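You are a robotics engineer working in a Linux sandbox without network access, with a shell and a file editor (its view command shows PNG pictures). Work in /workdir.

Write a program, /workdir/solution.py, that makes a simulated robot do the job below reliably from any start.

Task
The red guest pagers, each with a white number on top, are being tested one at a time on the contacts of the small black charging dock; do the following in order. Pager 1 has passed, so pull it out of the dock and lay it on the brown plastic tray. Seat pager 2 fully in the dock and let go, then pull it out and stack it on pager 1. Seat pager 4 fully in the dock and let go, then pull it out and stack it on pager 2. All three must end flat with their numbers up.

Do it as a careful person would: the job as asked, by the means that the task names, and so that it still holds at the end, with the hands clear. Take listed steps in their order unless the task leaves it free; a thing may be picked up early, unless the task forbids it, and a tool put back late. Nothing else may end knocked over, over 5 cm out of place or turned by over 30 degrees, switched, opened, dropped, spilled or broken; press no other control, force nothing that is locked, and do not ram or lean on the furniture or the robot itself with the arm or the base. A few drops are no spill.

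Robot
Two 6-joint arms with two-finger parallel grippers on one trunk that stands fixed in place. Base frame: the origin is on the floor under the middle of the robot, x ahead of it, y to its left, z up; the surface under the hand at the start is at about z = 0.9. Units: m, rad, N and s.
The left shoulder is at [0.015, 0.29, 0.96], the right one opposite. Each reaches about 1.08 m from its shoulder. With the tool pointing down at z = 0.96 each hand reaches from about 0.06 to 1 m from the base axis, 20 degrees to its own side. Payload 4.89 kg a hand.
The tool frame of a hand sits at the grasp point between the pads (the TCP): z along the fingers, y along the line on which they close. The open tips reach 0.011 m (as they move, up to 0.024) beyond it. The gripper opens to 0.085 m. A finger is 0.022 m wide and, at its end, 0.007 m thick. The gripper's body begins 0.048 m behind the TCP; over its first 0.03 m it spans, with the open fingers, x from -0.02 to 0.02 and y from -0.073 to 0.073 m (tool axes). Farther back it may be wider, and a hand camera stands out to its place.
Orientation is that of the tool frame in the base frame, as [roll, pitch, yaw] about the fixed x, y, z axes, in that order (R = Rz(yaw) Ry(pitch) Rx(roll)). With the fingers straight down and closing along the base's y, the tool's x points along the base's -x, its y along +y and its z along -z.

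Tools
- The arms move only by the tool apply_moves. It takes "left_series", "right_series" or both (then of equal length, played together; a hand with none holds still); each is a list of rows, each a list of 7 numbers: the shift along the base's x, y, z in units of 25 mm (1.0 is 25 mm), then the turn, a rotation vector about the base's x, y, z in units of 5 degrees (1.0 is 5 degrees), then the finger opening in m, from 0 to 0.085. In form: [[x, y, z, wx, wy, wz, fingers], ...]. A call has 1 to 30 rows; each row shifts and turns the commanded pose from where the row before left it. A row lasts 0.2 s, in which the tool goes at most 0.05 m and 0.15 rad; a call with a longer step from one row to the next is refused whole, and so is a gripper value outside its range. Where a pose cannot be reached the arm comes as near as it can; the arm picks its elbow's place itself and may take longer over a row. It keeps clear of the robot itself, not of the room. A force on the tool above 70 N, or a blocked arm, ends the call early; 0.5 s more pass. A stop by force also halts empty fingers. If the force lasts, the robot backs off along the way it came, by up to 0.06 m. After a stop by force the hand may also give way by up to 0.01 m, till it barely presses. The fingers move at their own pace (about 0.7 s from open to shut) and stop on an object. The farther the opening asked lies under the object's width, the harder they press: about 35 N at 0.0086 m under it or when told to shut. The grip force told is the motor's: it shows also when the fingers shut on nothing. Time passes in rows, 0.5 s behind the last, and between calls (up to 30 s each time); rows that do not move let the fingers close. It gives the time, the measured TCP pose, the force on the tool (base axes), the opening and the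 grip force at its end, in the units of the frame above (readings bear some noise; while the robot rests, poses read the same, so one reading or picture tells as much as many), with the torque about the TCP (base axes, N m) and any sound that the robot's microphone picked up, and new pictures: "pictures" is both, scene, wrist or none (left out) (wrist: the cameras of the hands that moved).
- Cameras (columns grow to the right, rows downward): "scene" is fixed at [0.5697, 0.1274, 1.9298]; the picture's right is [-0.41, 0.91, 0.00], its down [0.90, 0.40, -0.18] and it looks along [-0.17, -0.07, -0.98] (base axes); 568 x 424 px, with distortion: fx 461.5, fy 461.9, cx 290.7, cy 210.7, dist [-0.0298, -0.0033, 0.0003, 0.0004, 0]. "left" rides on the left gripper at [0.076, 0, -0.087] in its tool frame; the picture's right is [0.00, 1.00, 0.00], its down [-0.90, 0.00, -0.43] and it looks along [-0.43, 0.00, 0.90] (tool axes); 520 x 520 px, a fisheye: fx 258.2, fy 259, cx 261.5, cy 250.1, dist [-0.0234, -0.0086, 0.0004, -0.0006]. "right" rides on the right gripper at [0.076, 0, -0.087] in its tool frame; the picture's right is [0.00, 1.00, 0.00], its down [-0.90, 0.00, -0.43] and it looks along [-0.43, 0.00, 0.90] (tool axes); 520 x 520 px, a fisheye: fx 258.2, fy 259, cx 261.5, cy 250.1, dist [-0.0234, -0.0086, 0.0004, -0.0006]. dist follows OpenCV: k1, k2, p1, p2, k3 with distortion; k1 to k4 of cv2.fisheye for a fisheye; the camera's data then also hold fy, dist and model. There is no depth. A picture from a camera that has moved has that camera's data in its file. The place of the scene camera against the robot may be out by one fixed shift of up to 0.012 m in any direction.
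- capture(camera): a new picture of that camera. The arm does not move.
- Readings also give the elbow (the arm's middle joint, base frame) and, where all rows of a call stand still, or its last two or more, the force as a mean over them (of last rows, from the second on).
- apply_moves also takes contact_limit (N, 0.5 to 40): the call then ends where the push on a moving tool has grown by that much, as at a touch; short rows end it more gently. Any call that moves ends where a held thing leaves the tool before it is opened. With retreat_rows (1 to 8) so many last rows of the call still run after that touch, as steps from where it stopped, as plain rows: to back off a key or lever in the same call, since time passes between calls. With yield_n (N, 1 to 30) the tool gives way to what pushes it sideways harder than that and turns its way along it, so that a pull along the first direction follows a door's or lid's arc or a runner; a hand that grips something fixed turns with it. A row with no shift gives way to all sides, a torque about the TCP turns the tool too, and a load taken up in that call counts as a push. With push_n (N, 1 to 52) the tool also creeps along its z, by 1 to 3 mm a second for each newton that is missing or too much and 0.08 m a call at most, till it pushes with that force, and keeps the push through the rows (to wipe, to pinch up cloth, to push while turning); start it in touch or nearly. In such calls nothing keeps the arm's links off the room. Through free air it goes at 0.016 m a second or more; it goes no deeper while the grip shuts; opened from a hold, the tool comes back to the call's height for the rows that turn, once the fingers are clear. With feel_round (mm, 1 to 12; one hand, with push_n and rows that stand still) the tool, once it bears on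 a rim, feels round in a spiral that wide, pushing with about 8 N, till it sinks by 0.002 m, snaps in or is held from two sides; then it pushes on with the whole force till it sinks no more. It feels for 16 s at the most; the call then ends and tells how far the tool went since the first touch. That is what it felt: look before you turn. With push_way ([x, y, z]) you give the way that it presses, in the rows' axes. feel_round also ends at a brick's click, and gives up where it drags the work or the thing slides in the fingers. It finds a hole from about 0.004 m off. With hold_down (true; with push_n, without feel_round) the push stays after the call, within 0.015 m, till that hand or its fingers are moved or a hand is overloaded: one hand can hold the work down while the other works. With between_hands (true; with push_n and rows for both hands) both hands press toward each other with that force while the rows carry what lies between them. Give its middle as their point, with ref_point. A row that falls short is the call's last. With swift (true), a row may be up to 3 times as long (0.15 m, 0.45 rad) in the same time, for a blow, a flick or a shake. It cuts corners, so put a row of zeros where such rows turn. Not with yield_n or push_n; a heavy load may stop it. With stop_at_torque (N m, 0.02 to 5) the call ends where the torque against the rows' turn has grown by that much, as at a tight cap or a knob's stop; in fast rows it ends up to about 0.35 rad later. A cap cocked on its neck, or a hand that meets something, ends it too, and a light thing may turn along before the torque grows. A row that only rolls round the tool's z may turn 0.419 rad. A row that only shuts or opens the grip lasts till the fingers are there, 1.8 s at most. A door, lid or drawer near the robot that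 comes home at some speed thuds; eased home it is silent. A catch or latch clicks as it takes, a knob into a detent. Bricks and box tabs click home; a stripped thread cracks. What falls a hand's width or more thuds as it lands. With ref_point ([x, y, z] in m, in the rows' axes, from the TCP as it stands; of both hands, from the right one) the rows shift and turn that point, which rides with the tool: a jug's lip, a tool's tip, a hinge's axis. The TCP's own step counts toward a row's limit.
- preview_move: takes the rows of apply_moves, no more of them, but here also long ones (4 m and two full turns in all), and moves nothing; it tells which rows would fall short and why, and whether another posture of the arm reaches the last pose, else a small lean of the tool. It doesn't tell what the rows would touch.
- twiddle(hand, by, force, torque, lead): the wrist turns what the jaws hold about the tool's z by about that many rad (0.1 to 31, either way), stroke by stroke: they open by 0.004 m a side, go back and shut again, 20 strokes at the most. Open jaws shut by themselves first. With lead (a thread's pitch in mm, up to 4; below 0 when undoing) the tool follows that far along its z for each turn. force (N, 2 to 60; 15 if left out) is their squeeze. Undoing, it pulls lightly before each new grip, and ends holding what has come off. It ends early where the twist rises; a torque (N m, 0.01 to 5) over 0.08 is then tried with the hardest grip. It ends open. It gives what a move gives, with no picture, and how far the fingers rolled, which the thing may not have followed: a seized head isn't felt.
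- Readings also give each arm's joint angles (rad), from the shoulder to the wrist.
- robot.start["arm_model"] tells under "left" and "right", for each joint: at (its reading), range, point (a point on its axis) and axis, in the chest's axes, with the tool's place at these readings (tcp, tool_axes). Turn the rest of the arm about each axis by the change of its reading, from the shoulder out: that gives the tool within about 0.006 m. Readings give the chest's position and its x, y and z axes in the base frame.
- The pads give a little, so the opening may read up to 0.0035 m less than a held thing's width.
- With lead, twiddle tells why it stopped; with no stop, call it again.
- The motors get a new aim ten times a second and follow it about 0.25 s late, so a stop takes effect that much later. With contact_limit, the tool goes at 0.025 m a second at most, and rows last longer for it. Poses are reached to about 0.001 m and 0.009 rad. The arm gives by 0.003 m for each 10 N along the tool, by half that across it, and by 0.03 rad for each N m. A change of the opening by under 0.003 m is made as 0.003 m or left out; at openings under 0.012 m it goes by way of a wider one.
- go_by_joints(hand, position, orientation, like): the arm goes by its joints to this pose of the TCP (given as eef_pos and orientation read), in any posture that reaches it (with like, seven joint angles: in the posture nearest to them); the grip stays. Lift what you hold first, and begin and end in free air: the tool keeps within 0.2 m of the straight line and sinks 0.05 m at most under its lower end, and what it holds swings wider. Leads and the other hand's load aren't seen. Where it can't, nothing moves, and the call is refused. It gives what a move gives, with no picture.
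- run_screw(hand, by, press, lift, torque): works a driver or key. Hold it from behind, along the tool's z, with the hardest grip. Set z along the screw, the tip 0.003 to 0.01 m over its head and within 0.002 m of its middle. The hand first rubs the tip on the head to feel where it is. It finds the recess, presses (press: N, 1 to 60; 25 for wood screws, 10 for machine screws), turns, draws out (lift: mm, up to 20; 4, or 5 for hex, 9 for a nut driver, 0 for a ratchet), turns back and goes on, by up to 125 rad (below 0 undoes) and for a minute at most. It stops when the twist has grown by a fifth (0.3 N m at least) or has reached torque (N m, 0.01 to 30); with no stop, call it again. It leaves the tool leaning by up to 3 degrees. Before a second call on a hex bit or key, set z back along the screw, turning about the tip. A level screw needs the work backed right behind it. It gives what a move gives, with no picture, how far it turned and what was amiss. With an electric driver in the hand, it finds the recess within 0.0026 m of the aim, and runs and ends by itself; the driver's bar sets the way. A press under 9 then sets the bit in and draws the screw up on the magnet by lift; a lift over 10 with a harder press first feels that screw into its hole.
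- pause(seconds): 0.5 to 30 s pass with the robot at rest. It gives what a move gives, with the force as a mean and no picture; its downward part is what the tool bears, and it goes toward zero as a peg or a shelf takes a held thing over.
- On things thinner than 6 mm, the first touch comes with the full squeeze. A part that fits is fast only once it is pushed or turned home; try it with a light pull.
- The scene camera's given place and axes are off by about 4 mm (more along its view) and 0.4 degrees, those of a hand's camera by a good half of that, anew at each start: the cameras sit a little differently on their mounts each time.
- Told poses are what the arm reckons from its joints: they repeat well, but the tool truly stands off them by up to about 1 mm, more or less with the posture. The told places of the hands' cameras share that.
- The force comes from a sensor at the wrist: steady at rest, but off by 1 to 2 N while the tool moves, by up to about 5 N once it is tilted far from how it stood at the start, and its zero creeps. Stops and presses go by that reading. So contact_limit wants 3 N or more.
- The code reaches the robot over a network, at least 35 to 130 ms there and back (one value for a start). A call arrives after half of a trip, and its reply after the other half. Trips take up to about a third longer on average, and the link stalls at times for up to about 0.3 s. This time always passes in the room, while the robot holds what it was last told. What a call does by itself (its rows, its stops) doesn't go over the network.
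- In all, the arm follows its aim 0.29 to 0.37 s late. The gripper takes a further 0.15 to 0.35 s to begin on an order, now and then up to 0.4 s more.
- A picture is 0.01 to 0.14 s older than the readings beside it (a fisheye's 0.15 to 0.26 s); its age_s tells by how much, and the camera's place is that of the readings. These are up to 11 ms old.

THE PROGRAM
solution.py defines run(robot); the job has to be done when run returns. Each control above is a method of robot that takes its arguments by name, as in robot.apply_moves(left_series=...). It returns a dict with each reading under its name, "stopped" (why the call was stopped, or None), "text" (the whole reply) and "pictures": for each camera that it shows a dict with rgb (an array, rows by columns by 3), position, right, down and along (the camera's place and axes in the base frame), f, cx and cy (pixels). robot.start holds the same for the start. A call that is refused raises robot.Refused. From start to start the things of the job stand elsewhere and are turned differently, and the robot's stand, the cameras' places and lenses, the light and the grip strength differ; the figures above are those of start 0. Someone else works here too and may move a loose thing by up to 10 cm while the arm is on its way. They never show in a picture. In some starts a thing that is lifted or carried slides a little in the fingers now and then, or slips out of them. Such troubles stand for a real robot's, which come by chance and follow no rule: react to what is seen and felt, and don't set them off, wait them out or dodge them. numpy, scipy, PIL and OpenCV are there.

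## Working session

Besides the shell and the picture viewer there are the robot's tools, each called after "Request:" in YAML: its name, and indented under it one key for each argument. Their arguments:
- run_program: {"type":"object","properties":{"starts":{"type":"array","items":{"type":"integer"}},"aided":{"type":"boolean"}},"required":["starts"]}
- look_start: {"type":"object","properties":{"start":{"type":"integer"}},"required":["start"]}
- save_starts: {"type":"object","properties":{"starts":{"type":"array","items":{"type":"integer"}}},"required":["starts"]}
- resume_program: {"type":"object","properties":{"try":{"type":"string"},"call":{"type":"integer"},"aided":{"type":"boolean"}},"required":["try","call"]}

Start 0 reads:
t: 0.0
left_eef_pos: [0.4527, 0.1419, 1.1946]
left_orientation: [3.141, 0.0, -3.14]
left_ft_force: [0.0, 0.0, 0.0]
left_wrist_torque: [0.0, 0.0, 0.0]
left_opening: 0.085
left_grasp_force: 0.1
left_joint angles: [0.335, -0.061, 0.0, 1.497, 1.435, 1.571, 0.335]
left_elbow: [0.0329, 0.4221, 1.384]
right_eef_pos: [0.577, -0.3067, 1.1939]
right_orientation: [-3.141, 0.0, -3.141]
right_ft_force: [0.0, 0.0, 0.0]
right_wrist_torque: [0.0, 0.0, 0.0]
right_opening: 0.085
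right_grasp_force: 0.1
right_joint angles: [-0.04, 0.054, 0.0, 1.384, 1.438, 1.571, -0.04]
right_elbow: [0.0839, -0.4139, 1.384]
chest position: [0.0001, 0.0, 0.96]
chest axes: [[1.0, 0.0004, 0.0], [-0.0004, 1.0, 0.0], [0.0, 0.0, 1.0]]
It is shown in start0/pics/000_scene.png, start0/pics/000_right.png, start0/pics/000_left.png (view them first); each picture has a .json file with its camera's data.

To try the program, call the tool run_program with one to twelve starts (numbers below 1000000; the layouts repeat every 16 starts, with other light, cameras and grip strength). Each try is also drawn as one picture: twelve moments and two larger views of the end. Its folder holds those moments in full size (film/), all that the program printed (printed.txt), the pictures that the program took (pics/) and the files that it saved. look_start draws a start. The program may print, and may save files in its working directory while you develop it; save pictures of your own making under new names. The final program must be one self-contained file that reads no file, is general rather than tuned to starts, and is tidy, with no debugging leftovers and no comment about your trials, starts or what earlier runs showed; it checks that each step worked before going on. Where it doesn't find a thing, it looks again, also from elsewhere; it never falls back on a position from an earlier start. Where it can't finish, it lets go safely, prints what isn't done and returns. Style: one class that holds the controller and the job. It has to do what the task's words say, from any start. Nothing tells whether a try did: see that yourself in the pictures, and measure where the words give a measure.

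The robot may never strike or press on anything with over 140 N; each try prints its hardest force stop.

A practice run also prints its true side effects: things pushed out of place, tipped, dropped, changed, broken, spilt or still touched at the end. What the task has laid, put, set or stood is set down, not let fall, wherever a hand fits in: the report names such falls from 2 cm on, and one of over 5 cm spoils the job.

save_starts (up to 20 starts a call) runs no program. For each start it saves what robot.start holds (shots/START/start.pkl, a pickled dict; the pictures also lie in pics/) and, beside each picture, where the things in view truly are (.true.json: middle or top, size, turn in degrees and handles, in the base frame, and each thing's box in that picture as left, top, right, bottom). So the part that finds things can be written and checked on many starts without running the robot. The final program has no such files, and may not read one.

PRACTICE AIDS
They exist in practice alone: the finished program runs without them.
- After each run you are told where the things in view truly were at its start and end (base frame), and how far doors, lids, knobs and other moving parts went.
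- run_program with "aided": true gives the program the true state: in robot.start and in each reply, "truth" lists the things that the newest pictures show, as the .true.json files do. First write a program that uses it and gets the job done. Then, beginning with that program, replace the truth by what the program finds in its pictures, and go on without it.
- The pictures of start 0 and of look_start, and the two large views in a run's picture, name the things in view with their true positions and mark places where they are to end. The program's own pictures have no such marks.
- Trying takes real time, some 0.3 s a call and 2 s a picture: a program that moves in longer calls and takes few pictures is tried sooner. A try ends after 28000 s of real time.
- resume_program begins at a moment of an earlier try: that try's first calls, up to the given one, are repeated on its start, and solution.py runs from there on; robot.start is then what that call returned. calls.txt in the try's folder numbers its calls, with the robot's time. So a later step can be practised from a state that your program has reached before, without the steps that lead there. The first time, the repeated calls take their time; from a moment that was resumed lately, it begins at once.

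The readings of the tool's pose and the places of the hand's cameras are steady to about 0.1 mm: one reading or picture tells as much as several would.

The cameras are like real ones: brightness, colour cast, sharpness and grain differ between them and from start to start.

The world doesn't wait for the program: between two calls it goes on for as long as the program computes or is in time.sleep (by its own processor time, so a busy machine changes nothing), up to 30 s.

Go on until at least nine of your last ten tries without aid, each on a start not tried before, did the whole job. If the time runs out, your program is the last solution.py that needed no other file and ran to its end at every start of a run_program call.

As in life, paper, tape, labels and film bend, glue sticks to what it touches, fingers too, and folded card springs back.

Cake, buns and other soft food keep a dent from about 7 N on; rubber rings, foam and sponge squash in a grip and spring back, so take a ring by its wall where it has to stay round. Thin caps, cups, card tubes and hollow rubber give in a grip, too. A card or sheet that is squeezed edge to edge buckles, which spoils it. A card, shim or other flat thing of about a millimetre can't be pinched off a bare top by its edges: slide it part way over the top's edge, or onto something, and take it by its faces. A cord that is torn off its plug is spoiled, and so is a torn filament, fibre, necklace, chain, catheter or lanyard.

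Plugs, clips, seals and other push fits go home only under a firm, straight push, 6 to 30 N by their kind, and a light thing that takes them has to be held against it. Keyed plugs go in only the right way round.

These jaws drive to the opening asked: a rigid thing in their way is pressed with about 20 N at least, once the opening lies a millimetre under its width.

```bash
cd /workdir; ls -laR . | head -50; cat start0/pics/*.json; nproc; free -g; python3 -c "import cv2, numpy, scipy; print(cv2.__version__, numpy.__version__, scipy.__version__)"
```

```text
.:
total 16
drwxr-xr-x  4 agent agent 4096 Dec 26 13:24 .
drwxr-xr-x 22 root  root  4096 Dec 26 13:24 ..
drwxr-xr-x  2 agent agent 4096 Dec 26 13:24 pics
drwxr-xr-x  3 agent agent 4096 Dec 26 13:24 start0

./pics:
total 8
drwxr-xr-x 2 agent agent 4096 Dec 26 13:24 .
drwxr-xr-x 4 agent agent 4096 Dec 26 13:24 ..

./start0:
total 12
drwxr-xr-x 3 agent agent 4096 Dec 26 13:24 .
drwxr-xr-x 4 agent agent 4096 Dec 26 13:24 ..
drwxr-xr-x 2 agent agent 4096 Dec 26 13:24 pics

./start0/pics:
total 1140
drwxr-xr-x 2 agent agent   4096 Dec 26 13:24 .
drwxr-xr-x 3 agent agent   4096 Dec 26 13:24 ..
-rw-r--r-- 1 agent agent    271 Jan  1  1970 000_left.json
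-rw-r--r-- 1 agent agent 370244 Jan  1  1970 000_left.png
-rw-r--r-- 1 agent agent    274 Jan  1  1970 000_right.json
-rw-r--r-- 1 agent agent 389486 Jan  1  1970 000_right.png
-rw-r--r-- 1 agent agent    276 Jan  1  1970 000_scene.json
-rw-r--r-- 1 agent agent 379248 Jan  1  1970 000_scene.png
{"position": [0.3777, 0.1416, 1.2823], "right": [-0.0016, 1.0, 0.0012], "down": [0.903, 0.0009, 0.4298], "along": [0.4298, 0.0017, -0.903], "f": 258.2, "cx": 261.5, "cy": 250.1, "fy": 259.0, "dist": [-0.0234, -0.0086, 0.0004, -0.0006], "model": "fisheye", "age_s": 0.234}{"position": [0.5016, -0.3065, 1.2799], "right": [-0.0013, 1.0, 0.0009], "down": [0.9027, 0.0008, 0.4302], "along": [0.4302, 0.0014, -0.9027], "f": 258.2, "cx": 261.5, "cy": 250.1, "fy": 259.0, "dist": [-0.0234, -0.0086, 0.0004, -0.0006], "model": "fisheye", "age_s": 0.184}{"position": [0.5697, 0.1274, 1.9298], "right": [-0.409, 0.9126, 0.0], "down": [0.8972, 0.4021, -0.1824], "along": [-0.1665, -0.0746, -0.9832], "f": 461.5, "cx": 290.7, "cy": 210.7, "fy": 461.9, "dist": [-0.0298, -0.0033, 0.0003, 0.0004, 0], "model": "radial", "age_s": 0.115}2
               total        used        free      shared  buff/cache   available
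Mem:               3           0           3           0           0           3
Swap:              0           0           0
4.12.0 2.3.5 1.16.1
```

View /workdir/start0/pics/000_scene.png

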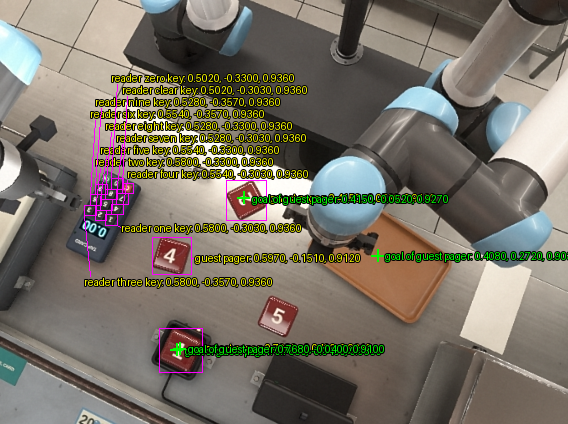

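View /workdir/start0/pics/000_left.png

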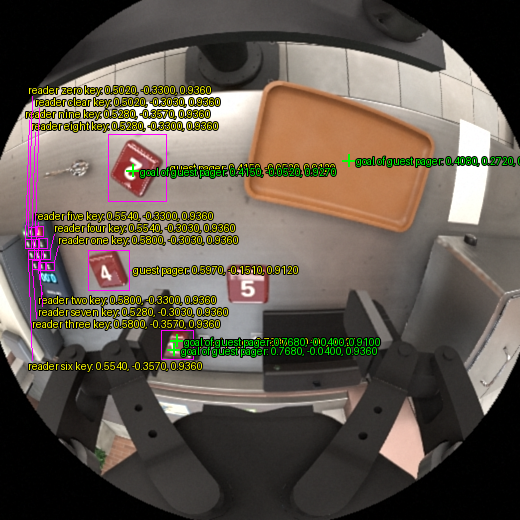

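View /workdir/start0/pics/000_right.png

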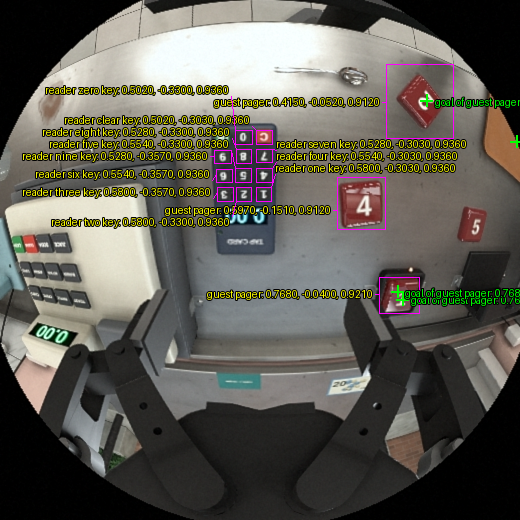

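Request:
save_starts:
  starts: [0,1,2,3,4,5,6,7,8,9,10,11,12,13,14,15]

```text
shots/0: start.pkl, pics/000_scene.true.json, pics/000_right.true.json, pics/000_left.true.json
shots/1: start.pkl, pics/000_scene.true.json, pics/000_right.true.json, pics/000_left.true.json
shots/2: start.pkl, pics/000_scene.true.json, pics/000_right.true.json, pics/000_left.true.json
shots/3: start.pkl, pics/000_scene.true.json, pics/000_right.true.json, pics/000_left.true.json
shots/4: start.pkl, pics/000_scene.true.json, pics/000_right.true.json, pics/000_left.true.json
shots/5: start.pkl, pics/000_scene.true.json, pics/000_right.true.json, pics/000_left.true.json
shots/6: start.pkl, pics/000_scene.true.json, pics/000_right.true.json, pics/000_left.true.json
shots/7: start.pkl, pics/000_scene.true.json, pics/000_right.true.json, pics/000_left.true.json
shots/8: start.pkl, pics/000_scene.true.json, pics/000_right.true.json, pics/000_left.true.json
shots/9: start.pkl, pics/000_scene.true.json, pics/000_right.true.json, pics/000_left.true.json
shots/10: start.pkl, pics/000_scene.true.json, pics/000_right.true.json, pics/000_left.true.json
shots/11: start.pkl, pics/000_scene.true.json, pics/000_right.true.json, pics/000_left.true.json
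shots/12: start.pkl, pics/000_scene.true.json, pics/000_right.true.json, pics/000_left.true.json
shots/13: start.pkl, pics/000_scene.true.json, pics/000_right.true.json, pics/000_left.true.json
shots/14: start.pkl, pics/000_scene.true.json, pics/000_right.true.json, pics/000_left.true.json
shots/15: start.pkl, pics/000_scene.true.json, pics/000_right.true.json, pics/000_left.true.json
```

```bash
cd /workdir; ls shots/0 shots/0/pics; cat shots/0/pics/000_scene.true.json; echo; python3 -c "
import pickle
s=pickle.load(open('shots/0/start.pkl','rb'))
for k,v in s.items():
    if k=='pictures':
        for c,p in v.items(): print(c,{a:(b if a!='rgb' else b.shape) for a,b in p.items()})
    else: print(k,':',v)
"
```

```text
shots/0:
pics
start.pkl

shots/0/pics:
000_left.json
000_left.png
000_left.true.json
000_right.json
000_right.png
000_right.true.json
000_scene.json
000_scene.png
000_scene.true.json
{"time_s": 0.0, "things": [{"name": "guest pager", "centre": [0.768, -0.04, 0.921], "size": [0.072, 0.072, 0.024], "yaw": 90.0, "tilt": 0, "foot_top_z": [0.909, 0.933], "box": [159, 328, 202, 372]}, {"name": "order tray", "top": [0.408, 0.272, 0.903], "size": [0.25, 0.14], "yaw": -101.0}, {"name": "guest pager", "centre": [0.415, -0.052, 0.912], "size": [0.072, 0.072, 0.024], "yaw": -128.0, "tilt": 0, "foot_top_z": [0.9, 0.924], "box": [226, 180, 266, 220]}, {"name": "pager dock", "top": [0.768, -0.04, 0.91], "size": [0.08, 0.08], "yaw": -90.0}, {"name": "guest pager", "centre": [0.597, -0.151, 0.912], "size": [0.072, 0.072, 0.024], "yaw": 99.0, "tilt": 0, "foot_top_z": [0.9, 0.924], "box": [152, 237, 191, 274]}, {"name": "reader one key", "centre": [0.58, -0.303, 0.936], "handles": [[0.58, -0.303, 0.94]], "moves": "slides", "axis": [0.0, 0.0, -1.0], "now": -0.0, "shut_open":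 [0.0, 0.004], "box": [105, 214, 117, 225]}, {"name": "reader four key", "centre": [0.554, -0.303, 0.936], "handles": [[0.554, -0.303, 0.94]], "moves": "slides", "axis": [0.0, 0.0, -1.0], "now": -0.0, "shut_open": [0.0, 0.004], "box": [111, 204, 123, 214]}, {"name": "reader two key", "centre": [0.58, -0.33, 0.936], "handles": [[0.58, -0.33, 0.94]], "moves": "slides", "axis": [0.0, 0.0, -1.0], "now": -0.0, "shut_open": [0.0, 0.004], "box": [95, 210, 106, 220]}, {"name": "reader five key", "centre": [0.554, -0.33, 0.936], "handles": [[0.554, -0.33, 0.94]], "moves": "slides", "axis": [0.0, 0.0, -1.0], "now": -0.0, "shut_open": [0.0, 0.004], "box": [100, 199, 112, 210]}, {"name": "reader seven key", "centre": [0.528, -0.303, 0.936], "handles": [[0.528, -0.303, 0.94]], "moves": "slides", "axis": [0.0, 0.0, -1.0], "now": -0.0, "shut_open": [0.0, 0.004], "box": [116, 193, 128, 204]}, {"name": "reader three key", "centre": [0.58, -0.357, 0.936], "handles": [[0.58, -0.357, 0.94]], "moves": "slides", "axis": [0.0, 0.0, -1.0], "now": -0.0, "shut_open": [0.0, 0.004], "box": [84, 205, 96, 215]}, {"name": "reader eight key", "centre": [0.528, -0.33, 0.936], "handles": [[0.528, -0.33, 0.94]], "moves": "slides", "axis": [0.0, 0.0, -1.0], "now": -0.0, "shut_open": [0.0, 0.004], "box": [105, 189, 117, 199]}, {"name": "reader six key", "centre": [0.554, -0.357, 0.936], "handles": [[0.554, -0.357, 0.94]], "moves": "slides", "axis": [0.0, 0.0, -1.0], "now": -0.0, "shut_open": [0.0, 0.004], "box": [90, 194, 101, 205]}, {"name": "reader nine key", "centre": [0.528, -0.357, 0.936], "handles": [[0.528, -0.357, 0.94]], "moves": "slides", "axis": [0.0, 0.0, -1.0], "now": -0.0, "shut_open": [0.0, 0.004], "box": [95, 184, 107, 194]}, {"name": "reader clear key", "centre": [0.502, -0.303, 0.936], "handles":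 [[0.502, -0.303, 0.94]], "moves": "slides", "axis": [0.0, 0.0, -1.0], "now": -0.0, "shut_open": [0.0, 0.004], "box": [122, 183, 133, 193]}, {"name": "reader zero key", "centre": [0.502, -0.33, 0.936], "handles": [[0.502, -0.33, 0.94]], "moves": "slides", "axis": [0.0, 0.0, -1.0], "now": -0.0, "shut_open": [0.0, 0.004], "box": [111, 178, 123, 189]}]}
stopped : None
text : t: 0.0
left_eef_pos: [0.4527, 0.1419, 1.1946]
left_orientation: [3.141, 0.0, -3.14]
left_ft_force: [0.0, 0.0, 0.0]
left_wrist_torque: [0.0, 0.0, 0.0]
left_opening: 0.085
left_grasp_force: 0.1
left_joint angles: [0.335, -0.061, 0.0, 1.497, 1.435, 1.571, 0.335]
left_elbow: [0.0329, 0.4221, 1.384]
right_eef_pos: [0.577, -0.3067, 1.1939]
right_orientation: [-3.141, 0.0, -3.141]
right_ft_force: [0.0, 0.0, 0.0]
right_wrist_torque: [0.0, 0.0, 0.0]
right_opening: 0.085
right_grasp_force: 0.1
right_joint angles: [-0.04, 0.054, 0.0, 1.384, 1.438, 1.571, -0.04]
right_elbow: [0.0839, -0.4139, 1.384]
chest position: [0.0001, 0.0, 0.96]
chest axes: [[1.0, 0.0004, 0.0], [-0.0004, 1.0, 0.0], [0.0, 0.0, 1.0]]
t : 0.0
left_eef_pos : [0.4527, 0.1419, 1.1946]
left_orientation : [3.141, 0.0, -3.14]
left_ft_force : [0.0, 0.0, 0.0]
left_wrist_torque : [0.0, 0.0, 0.0]
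left_opening : 0.085
left_grasp_force : 0.1
left_joint angles : [0.335, -0.061, 0.0, 1.497, 1.435, 1.571, 0.335]
left_elbow : [0.0329, 0.4221, 1.384]
right_eef_pos : [0.577, -0.3067, 1.1939]
right_orientation : [-3.141, 0.0, -3.141]
right_ft_force : [0.0, 0.0, 0.0]
right_wrist_torque : [0.0, 0.0, 0.0]
right_opening : 0.085
right_grasp_force : 0.1
right_joint angles : [-0.04, 0.054, 0.0, 1.384, 1.438, 1.571, -0.04]
right_elbow : [0.0839, -0.4139, 1.384]
chest position : [0.0001, 0.0, 0.96]
chest axes : [[1.0, 0.0004, 0.0], [-0.0004, 1.0, 0.0], [0.0, 0.0, 1.0]]
scene {'position': array([0.5697, 0.1274, 1.9298]), 'right': array([-0.409 ,  0.9126,  0.    ]), 'down': array([ 0.8972,  0.4021, -0.1824]), 'along': array([-0.1665, -0.0746, -0.9832]), 'f': 461.5, 'cx': 290.7, 'cy': 210.7, 'fy': 461.9, 'dist': array([-0.0298, -0.0033,  0.0003,  0.0004,  0.    ]), 'model': 'radial', 'age_s': 0.115, 'rgb': (424, 568, 3)}
right {'position': array([ 0.5016, -0.3065,  1.2799]), 'right': array([-1.3e-03,  1.0e+00,  9.0e-04]), 'down': array([9.027e-01, 8.000e-04, 4.302e-01]), 'along': array([ 0.4302,  0.0014, -0.9027]), 'f': 258.2, 'cx': 261.5, 'cy': 250.1, 'fy': 259.0, 'dist': array([-0.0234, -0.0086,  0.0004, -0.0006]), 'model': 'fisheye', 'age_s': 0.184, 'rgb': (520, 520, 3)}
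left {'position': array([0.3777, 0.1416, 1.2823]), 'right': array([-0.0016,  1.    ,  0.0012]), 'down': array([9.030e-01, 9.000e-04, 4.298e-01]), 'along': array([ 0.4298,  0.0017, -0.903 ]), 'f': 258.2, 'cx': 261.5, 'cy': 250.1, 'fy': 259.0, 'dist': array([-0.0234, -0.0086,  0.0004, -0.0006]), 'model': 'fisheye', 'age_s': 0.234, 'rgb': (520, 520, 3)}
arm_model : {'left': {'at': [0.33475, -0.06091, 0.0, 1.49679, 1.43536, 1.57062, 0.33563], 'range': [[-2.96706, 2.96706], [-1.65806, 1.95477], [0.0, 0.0], [0.03491, 2.86234], [-1.15192, 4.76475], [-2.96706, 2.96706], [-3.05433, 3.05433]], 'point': [[0.06, 0.42, 0.0], [0.0147, 0.2897, 0.0], [0.0147, 0.2897, 0.0], [0.0333, 0.4219, 0.4242], [0.4002, 0.2942, 0.4769], [0.3584, 0.1743, 0.4769], [0.4528, 0.1415, 0.3768]], 'axis': [[0.0, 0.0, -1.0], [0.3286, 0.9445, 0.0], [0.0, 0.0, 0.0], [0.3286, 0.9445, 0.0], [-0.3286, -0.9445, 0.0], [0.9445, -0.3286, -0.0007], [0.0007, -0.0001, 1.0]], 'slides': [False, False, False, False, False, False, False], 'tcp': [0.4527, 0.1415, 0.2348], 'tool_axes': [[-1.0, -0.0008, 0.0007], [-0.0008, 1.0, 0.0001], [-0.0007, 0.0001, -1.0]]}, 'right': {'at': [-0.04032, 0.0548, 0.0, 1.38405, 1.43885, 1.57097, -0.04067], 'range': [[-2.96706, 2.96706], [-1.65806, 1.95477], [0.0, 0.0], [0.03491, 2.86234], [-1.15192, 4.76475], [-2.96706, 2.96706], [-3.05433, 3.05433]], 'point': [[0.06, -0.42, 0.0], [0.0656, -0.2821, 0.0], [0.0656, -0.2821, 0.0], [0.0835, -0.4139, 0.4244], [0.4718, -0.4296, 0.4759], [0.4769, -0.3027, 0.4759], [0.5769, -0.3068, 0.3759]], 'axis': [[0.0, 0.0, 1.0], [0.0404, 0.9992, 0.0], [0.0, 0.0, 0.0], [0.0404, 0.9992, 0.0], [-0.0404, -0.9992, 0.0], [-0.9992, 0.0404, 0.0001], [-0.0001, -0.0001, -1.0]], 'slides': [False, False, False, False, False, False, False], 'tcp': [0.5768, -0.3068, 0.2339], 'tool_axes':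 [[-1.0, -0.0004, 0.0001], [-0.0004, 1.0, -0.0001], [-0.0001, -0.0001, -1.0]]}}
```

```bash
cd /workdir; mkdir -p tmp; cat > tmp/mont.py <<'E'
import pickle, numpy as np, cv2
for g in range(4):
    ims=[]
    for i in range(4*g,4*g+4):
        s=pickle.load(open(f'shots/{i}/start.pkl','rb'))
        im=cv2.resize(s['pictures']['scene']['rgb'][...,::-1].copy(),None,fx=1.5,fy=1.5,interpolation=cv2.INTER_CUBIC)
        im=cv2.resize(im,(852,636))
        cv2.putText(im,str(i),(10,30),0,1,(0,255,255),2)
        ims.append(im)
    cv2.imwrite(f'tmp/sc{g}.png',np.vstack([np.hstack(ims[:2]),np.hstack(ims[2:])]))
E
python3 tmp/mont.py
```

```text
(no output)
```

View /workdir/tmp/sc0.png

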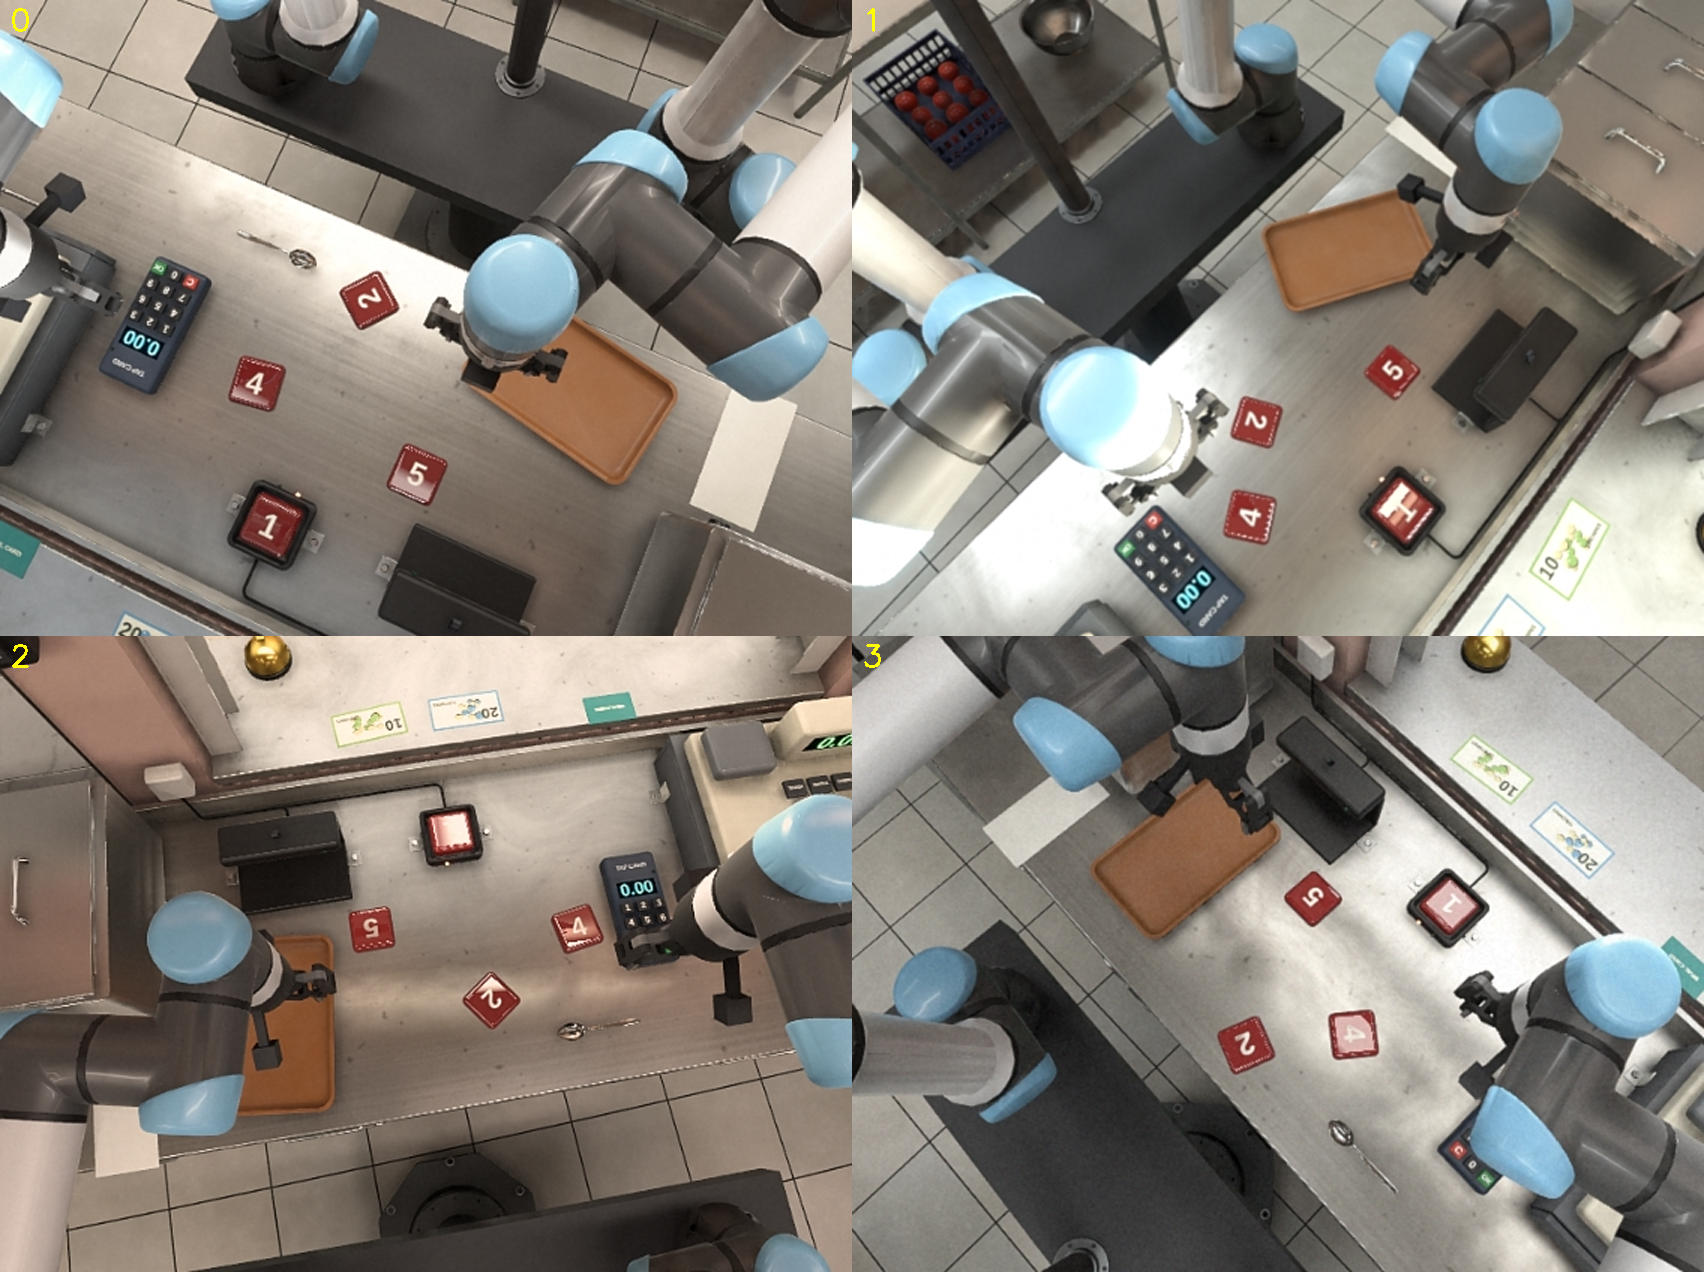

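View /workdir/tmp/sc1.png

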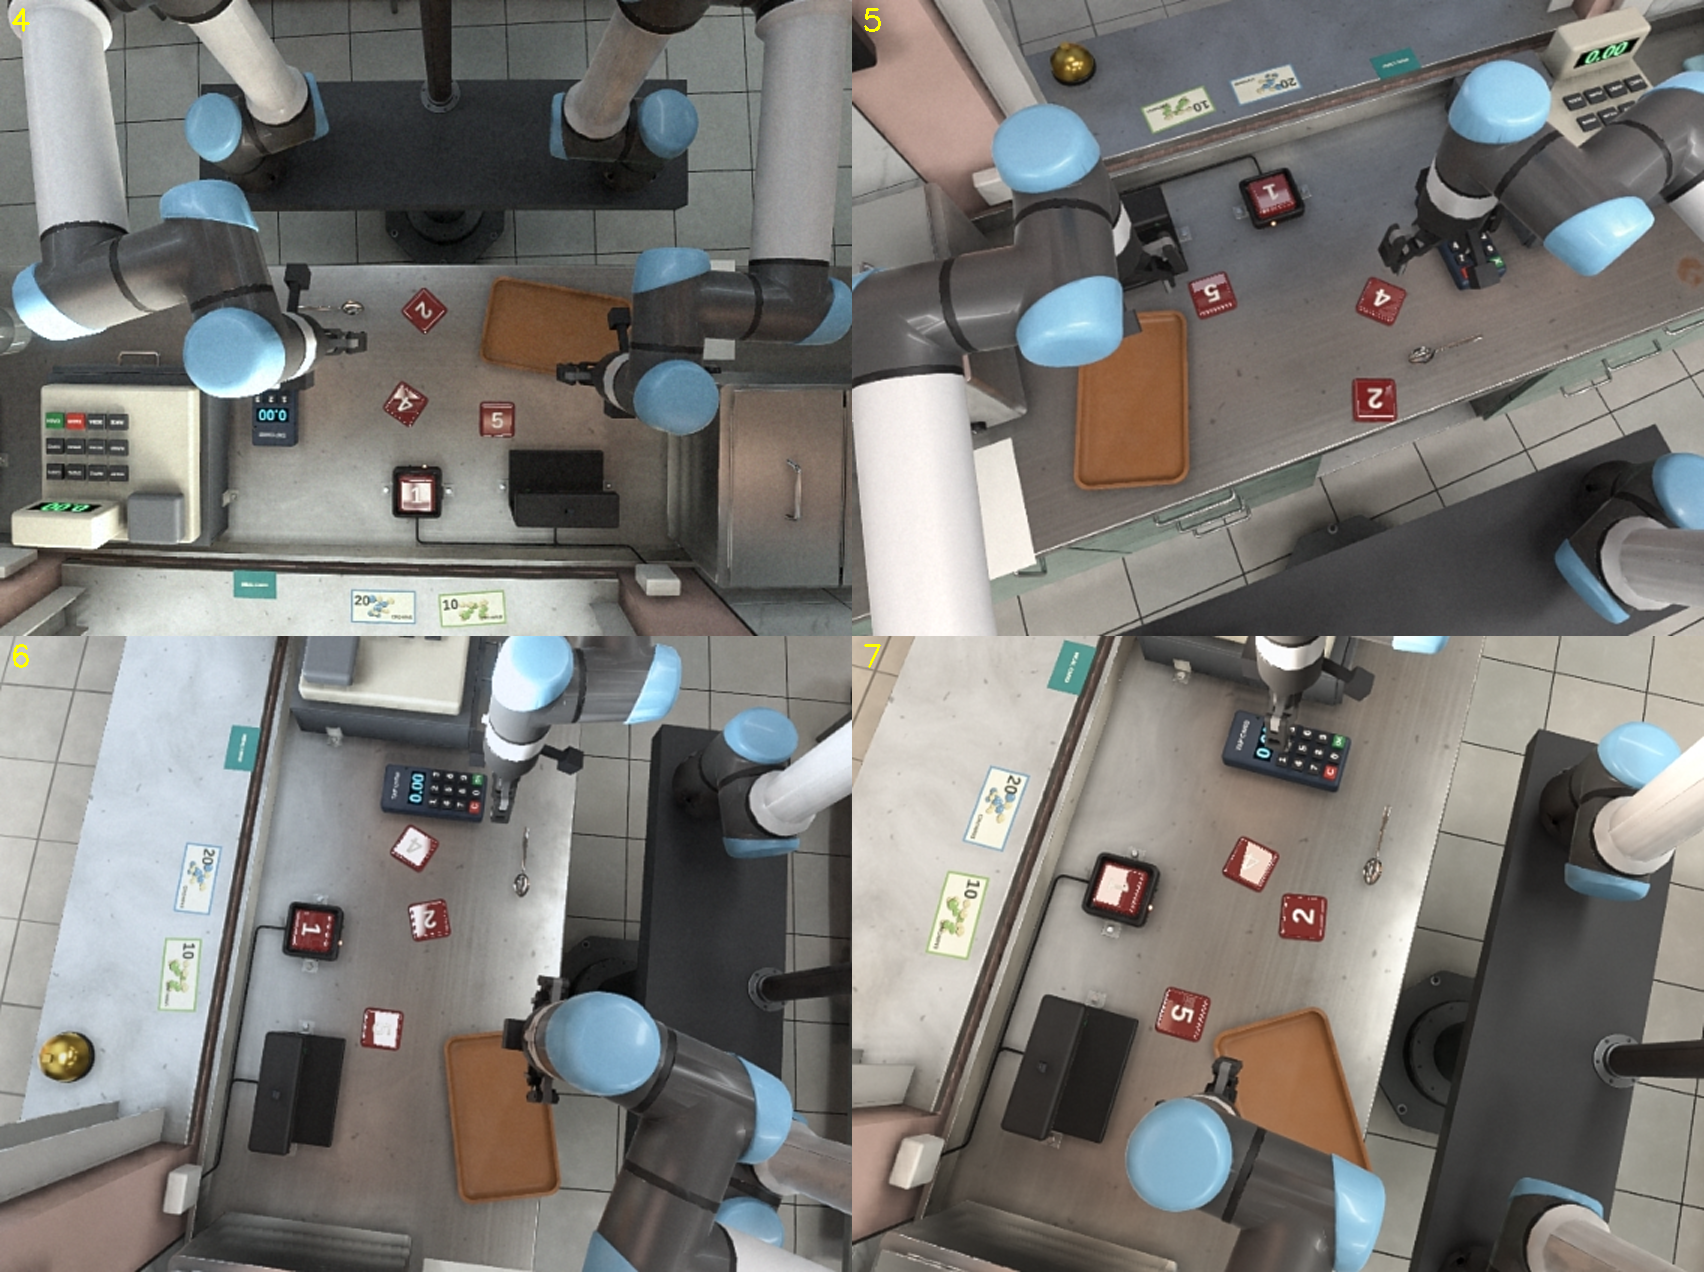

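View /workdir/tmp/sc2.png

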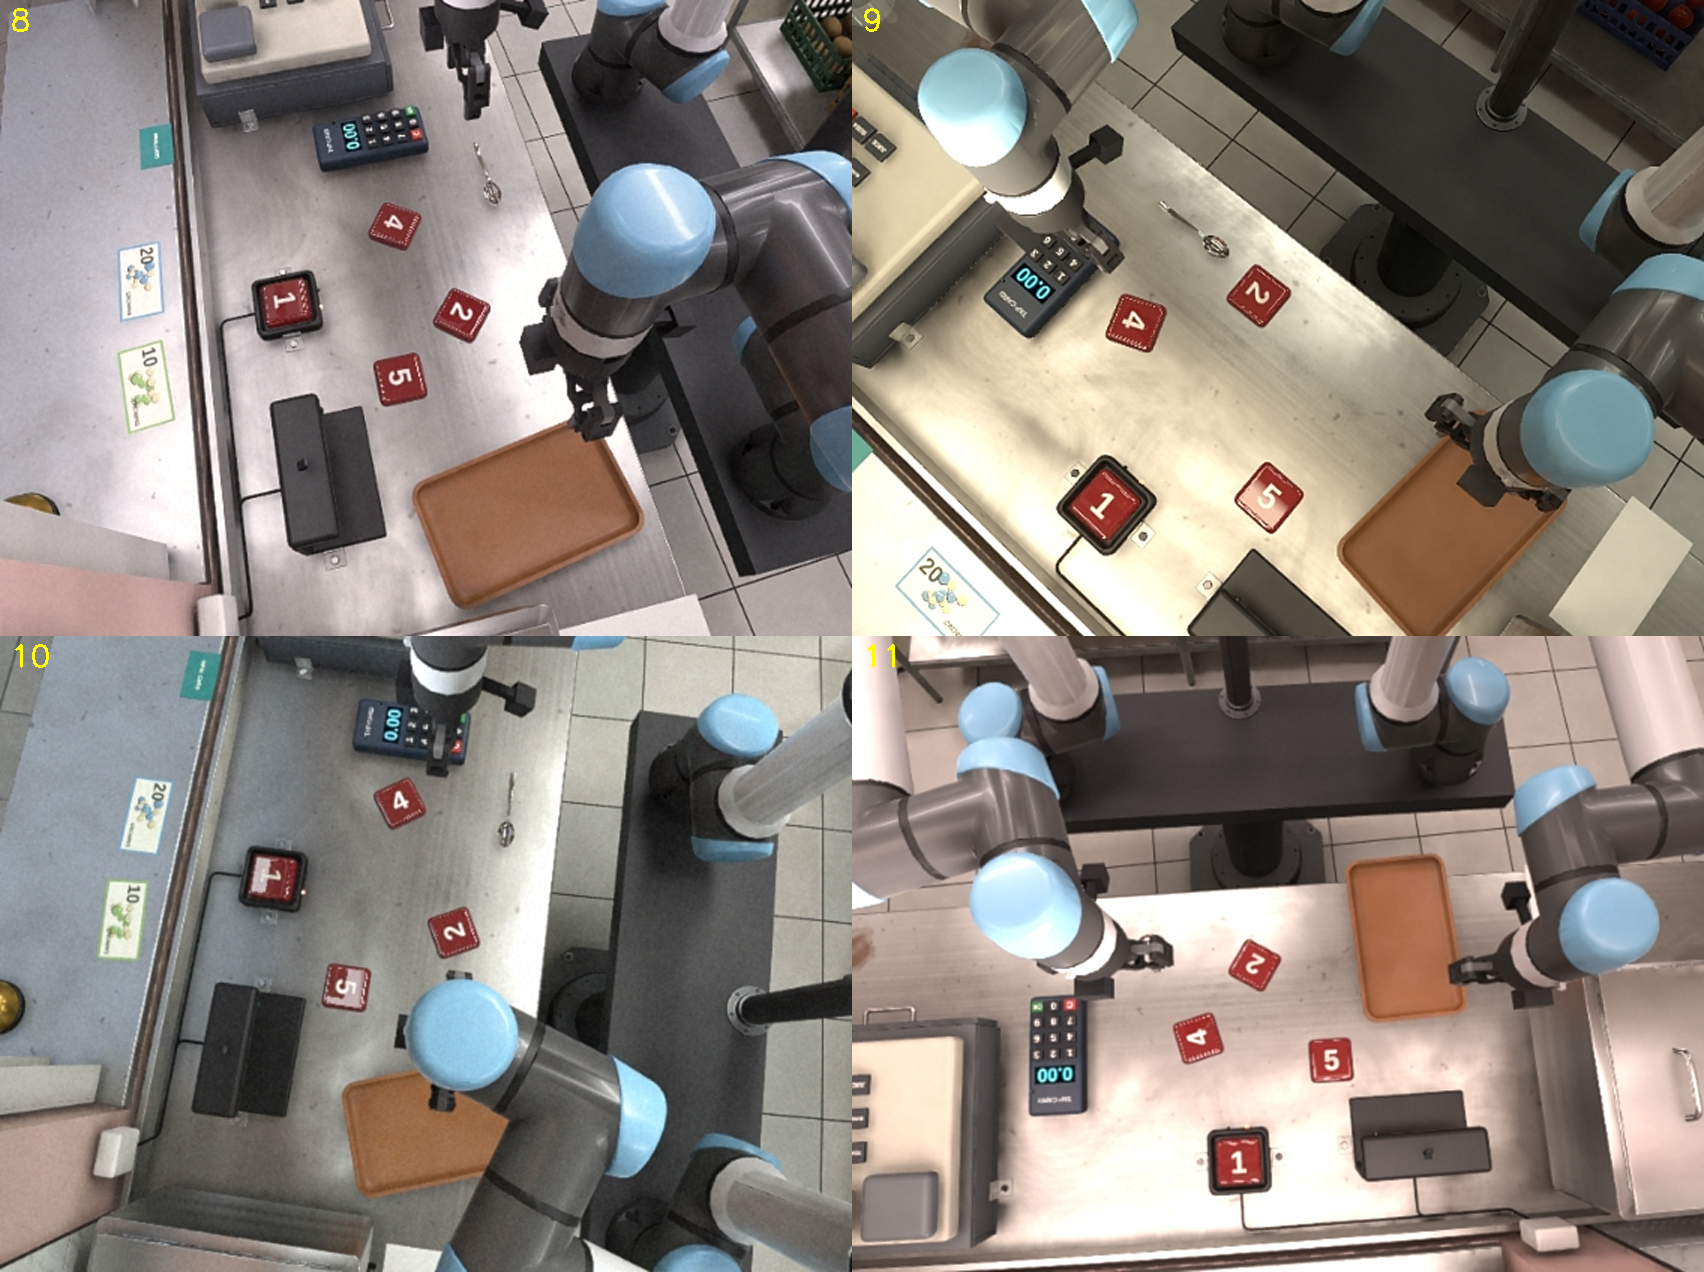

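View /workdir/tmp/sc3.png

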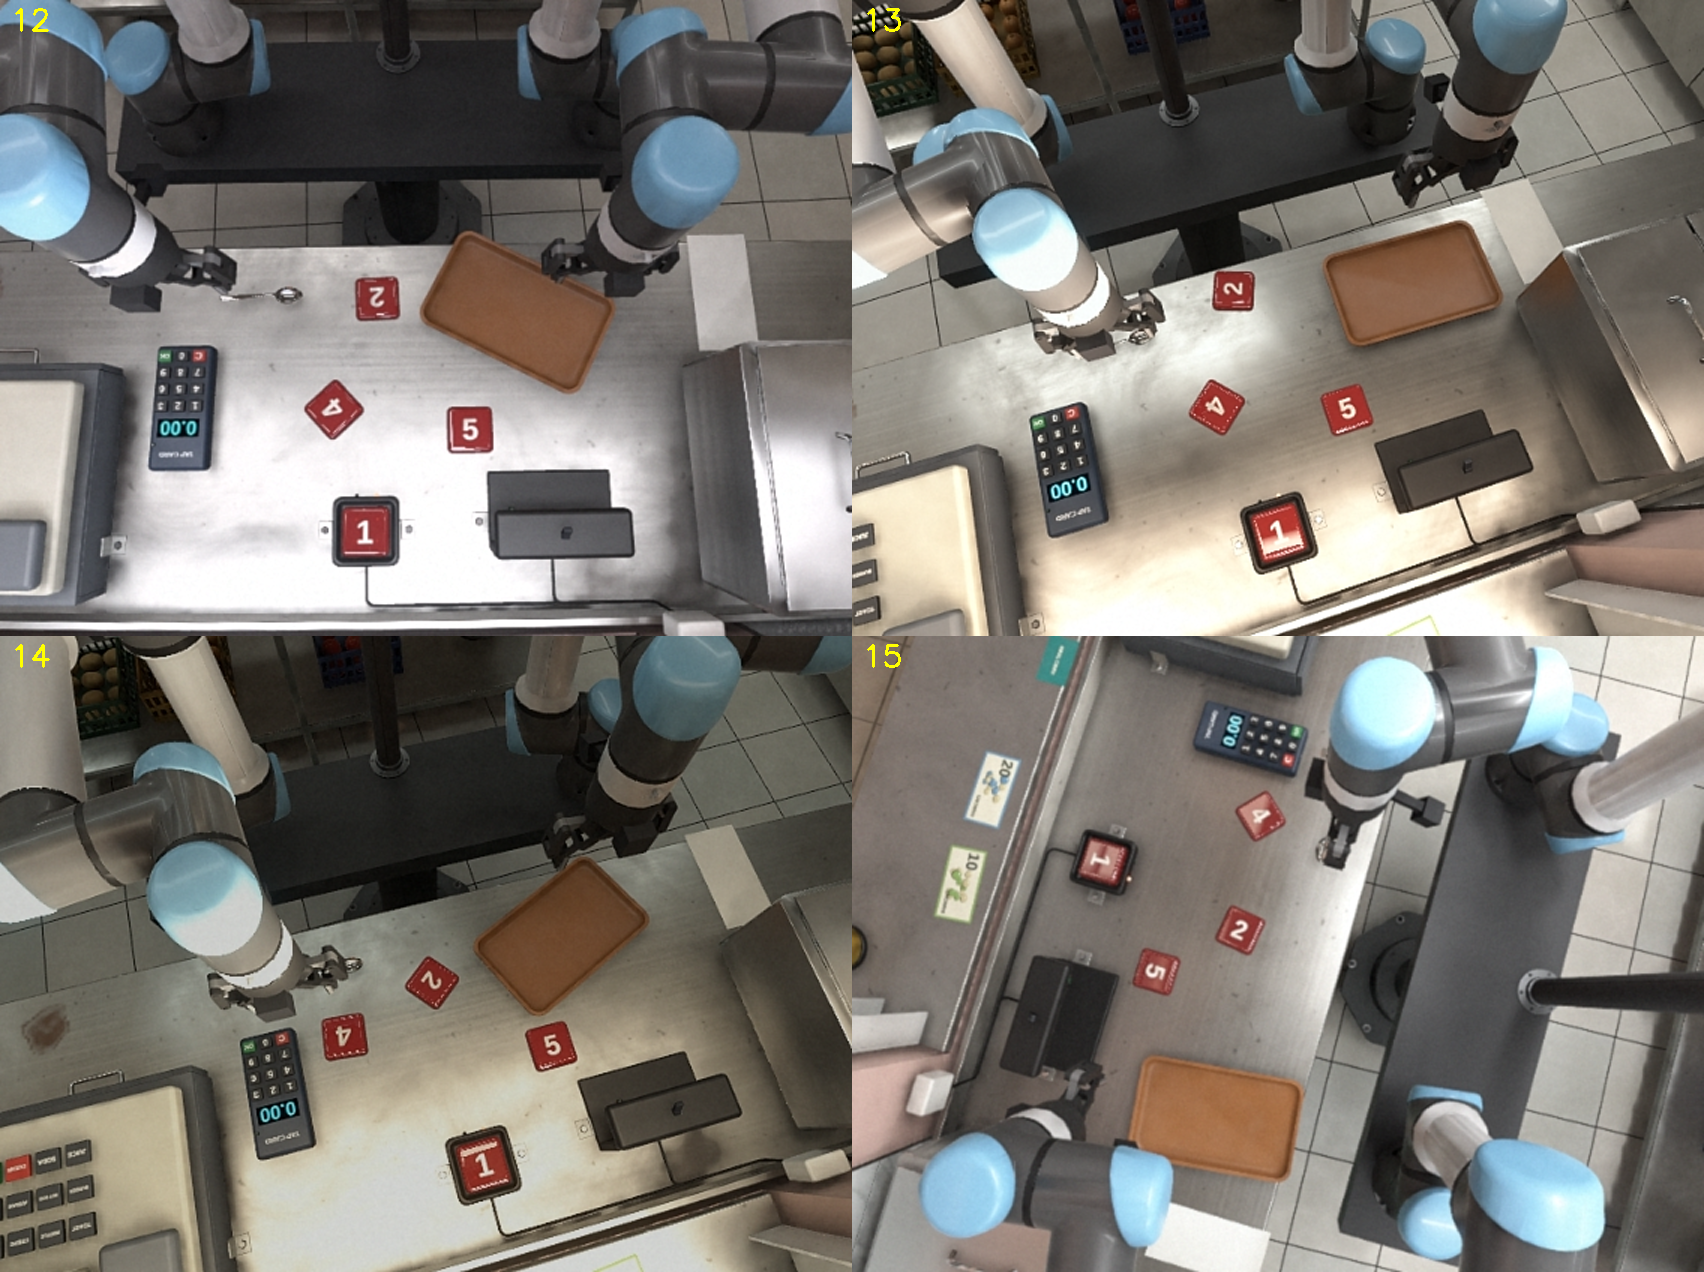

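```bash
cd /workdir; cat > tmp/tr.py <<'E'
import pickle, json, numpy as np
for i in range(16):
    s=pickle.load(open(f'shots/{i}/start.pkl','rb'))
    seen={}
    for c in ['scene','left','right']:
        for t in json.load(open(f'shots/{i}/pics/000_{c}.true.json'))['things']:
            if 'key' in t['name']: continue
            p=tuple(t.get('centre',t.get('top')))
            seen.setdefault((t['name'],p,tuple(t['size']),t.get('yaw')),[]).append(c[0])
    print(i,'L',s['left_eef_pos'],'R',s['right_eef_pos'],'cam',s['pictures']['scene']['position'], s['chest position'])
    for k,v in sorted(seen.items()): print('    ',k,v)
E
python3 tmp/tr.py
```

```text
0 L [0.4527, 0.1419, 1.1946] R [0.577, -0.3067, 1.1939] cam [0.5697 0.1274 1.9298] [0.0001, 0.0, 0.96]
     ('guest pager', (0.415, -0.052, 0.912), (0.072, 0.072, 0.024), -128.0) ['s', 'l', 'r']
     ('guest pager', (0.597, -0.151, 0.912), (0.072, 0.072, 0.024), 99.0) ['s', 'l', 'r']
     ('guest pager', (0.768, -0.04, 0.921), (0.072, 0.072, 0.024), 90.0) ['s', 'l', 'r']
     ('order tray', (0.408, 0.272, 0.903), (0.25, 0.14), -101.0) ['s', 'l', 'r']
     ('pager dock', (0.768, -0.04, 0.91), (0.08, 0.08), -90.0) ['s', 'l', 'r']Traceback (most recent call last):
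  File "/workdir/tmp/tr.py", line 9, in <module>
    seen.setdefault((t['name'],p,tuple(t['size']),t.get('yaw')),[]).append(c[0])
                                       ~^^^^^^^^
KeyError: 'size'
```

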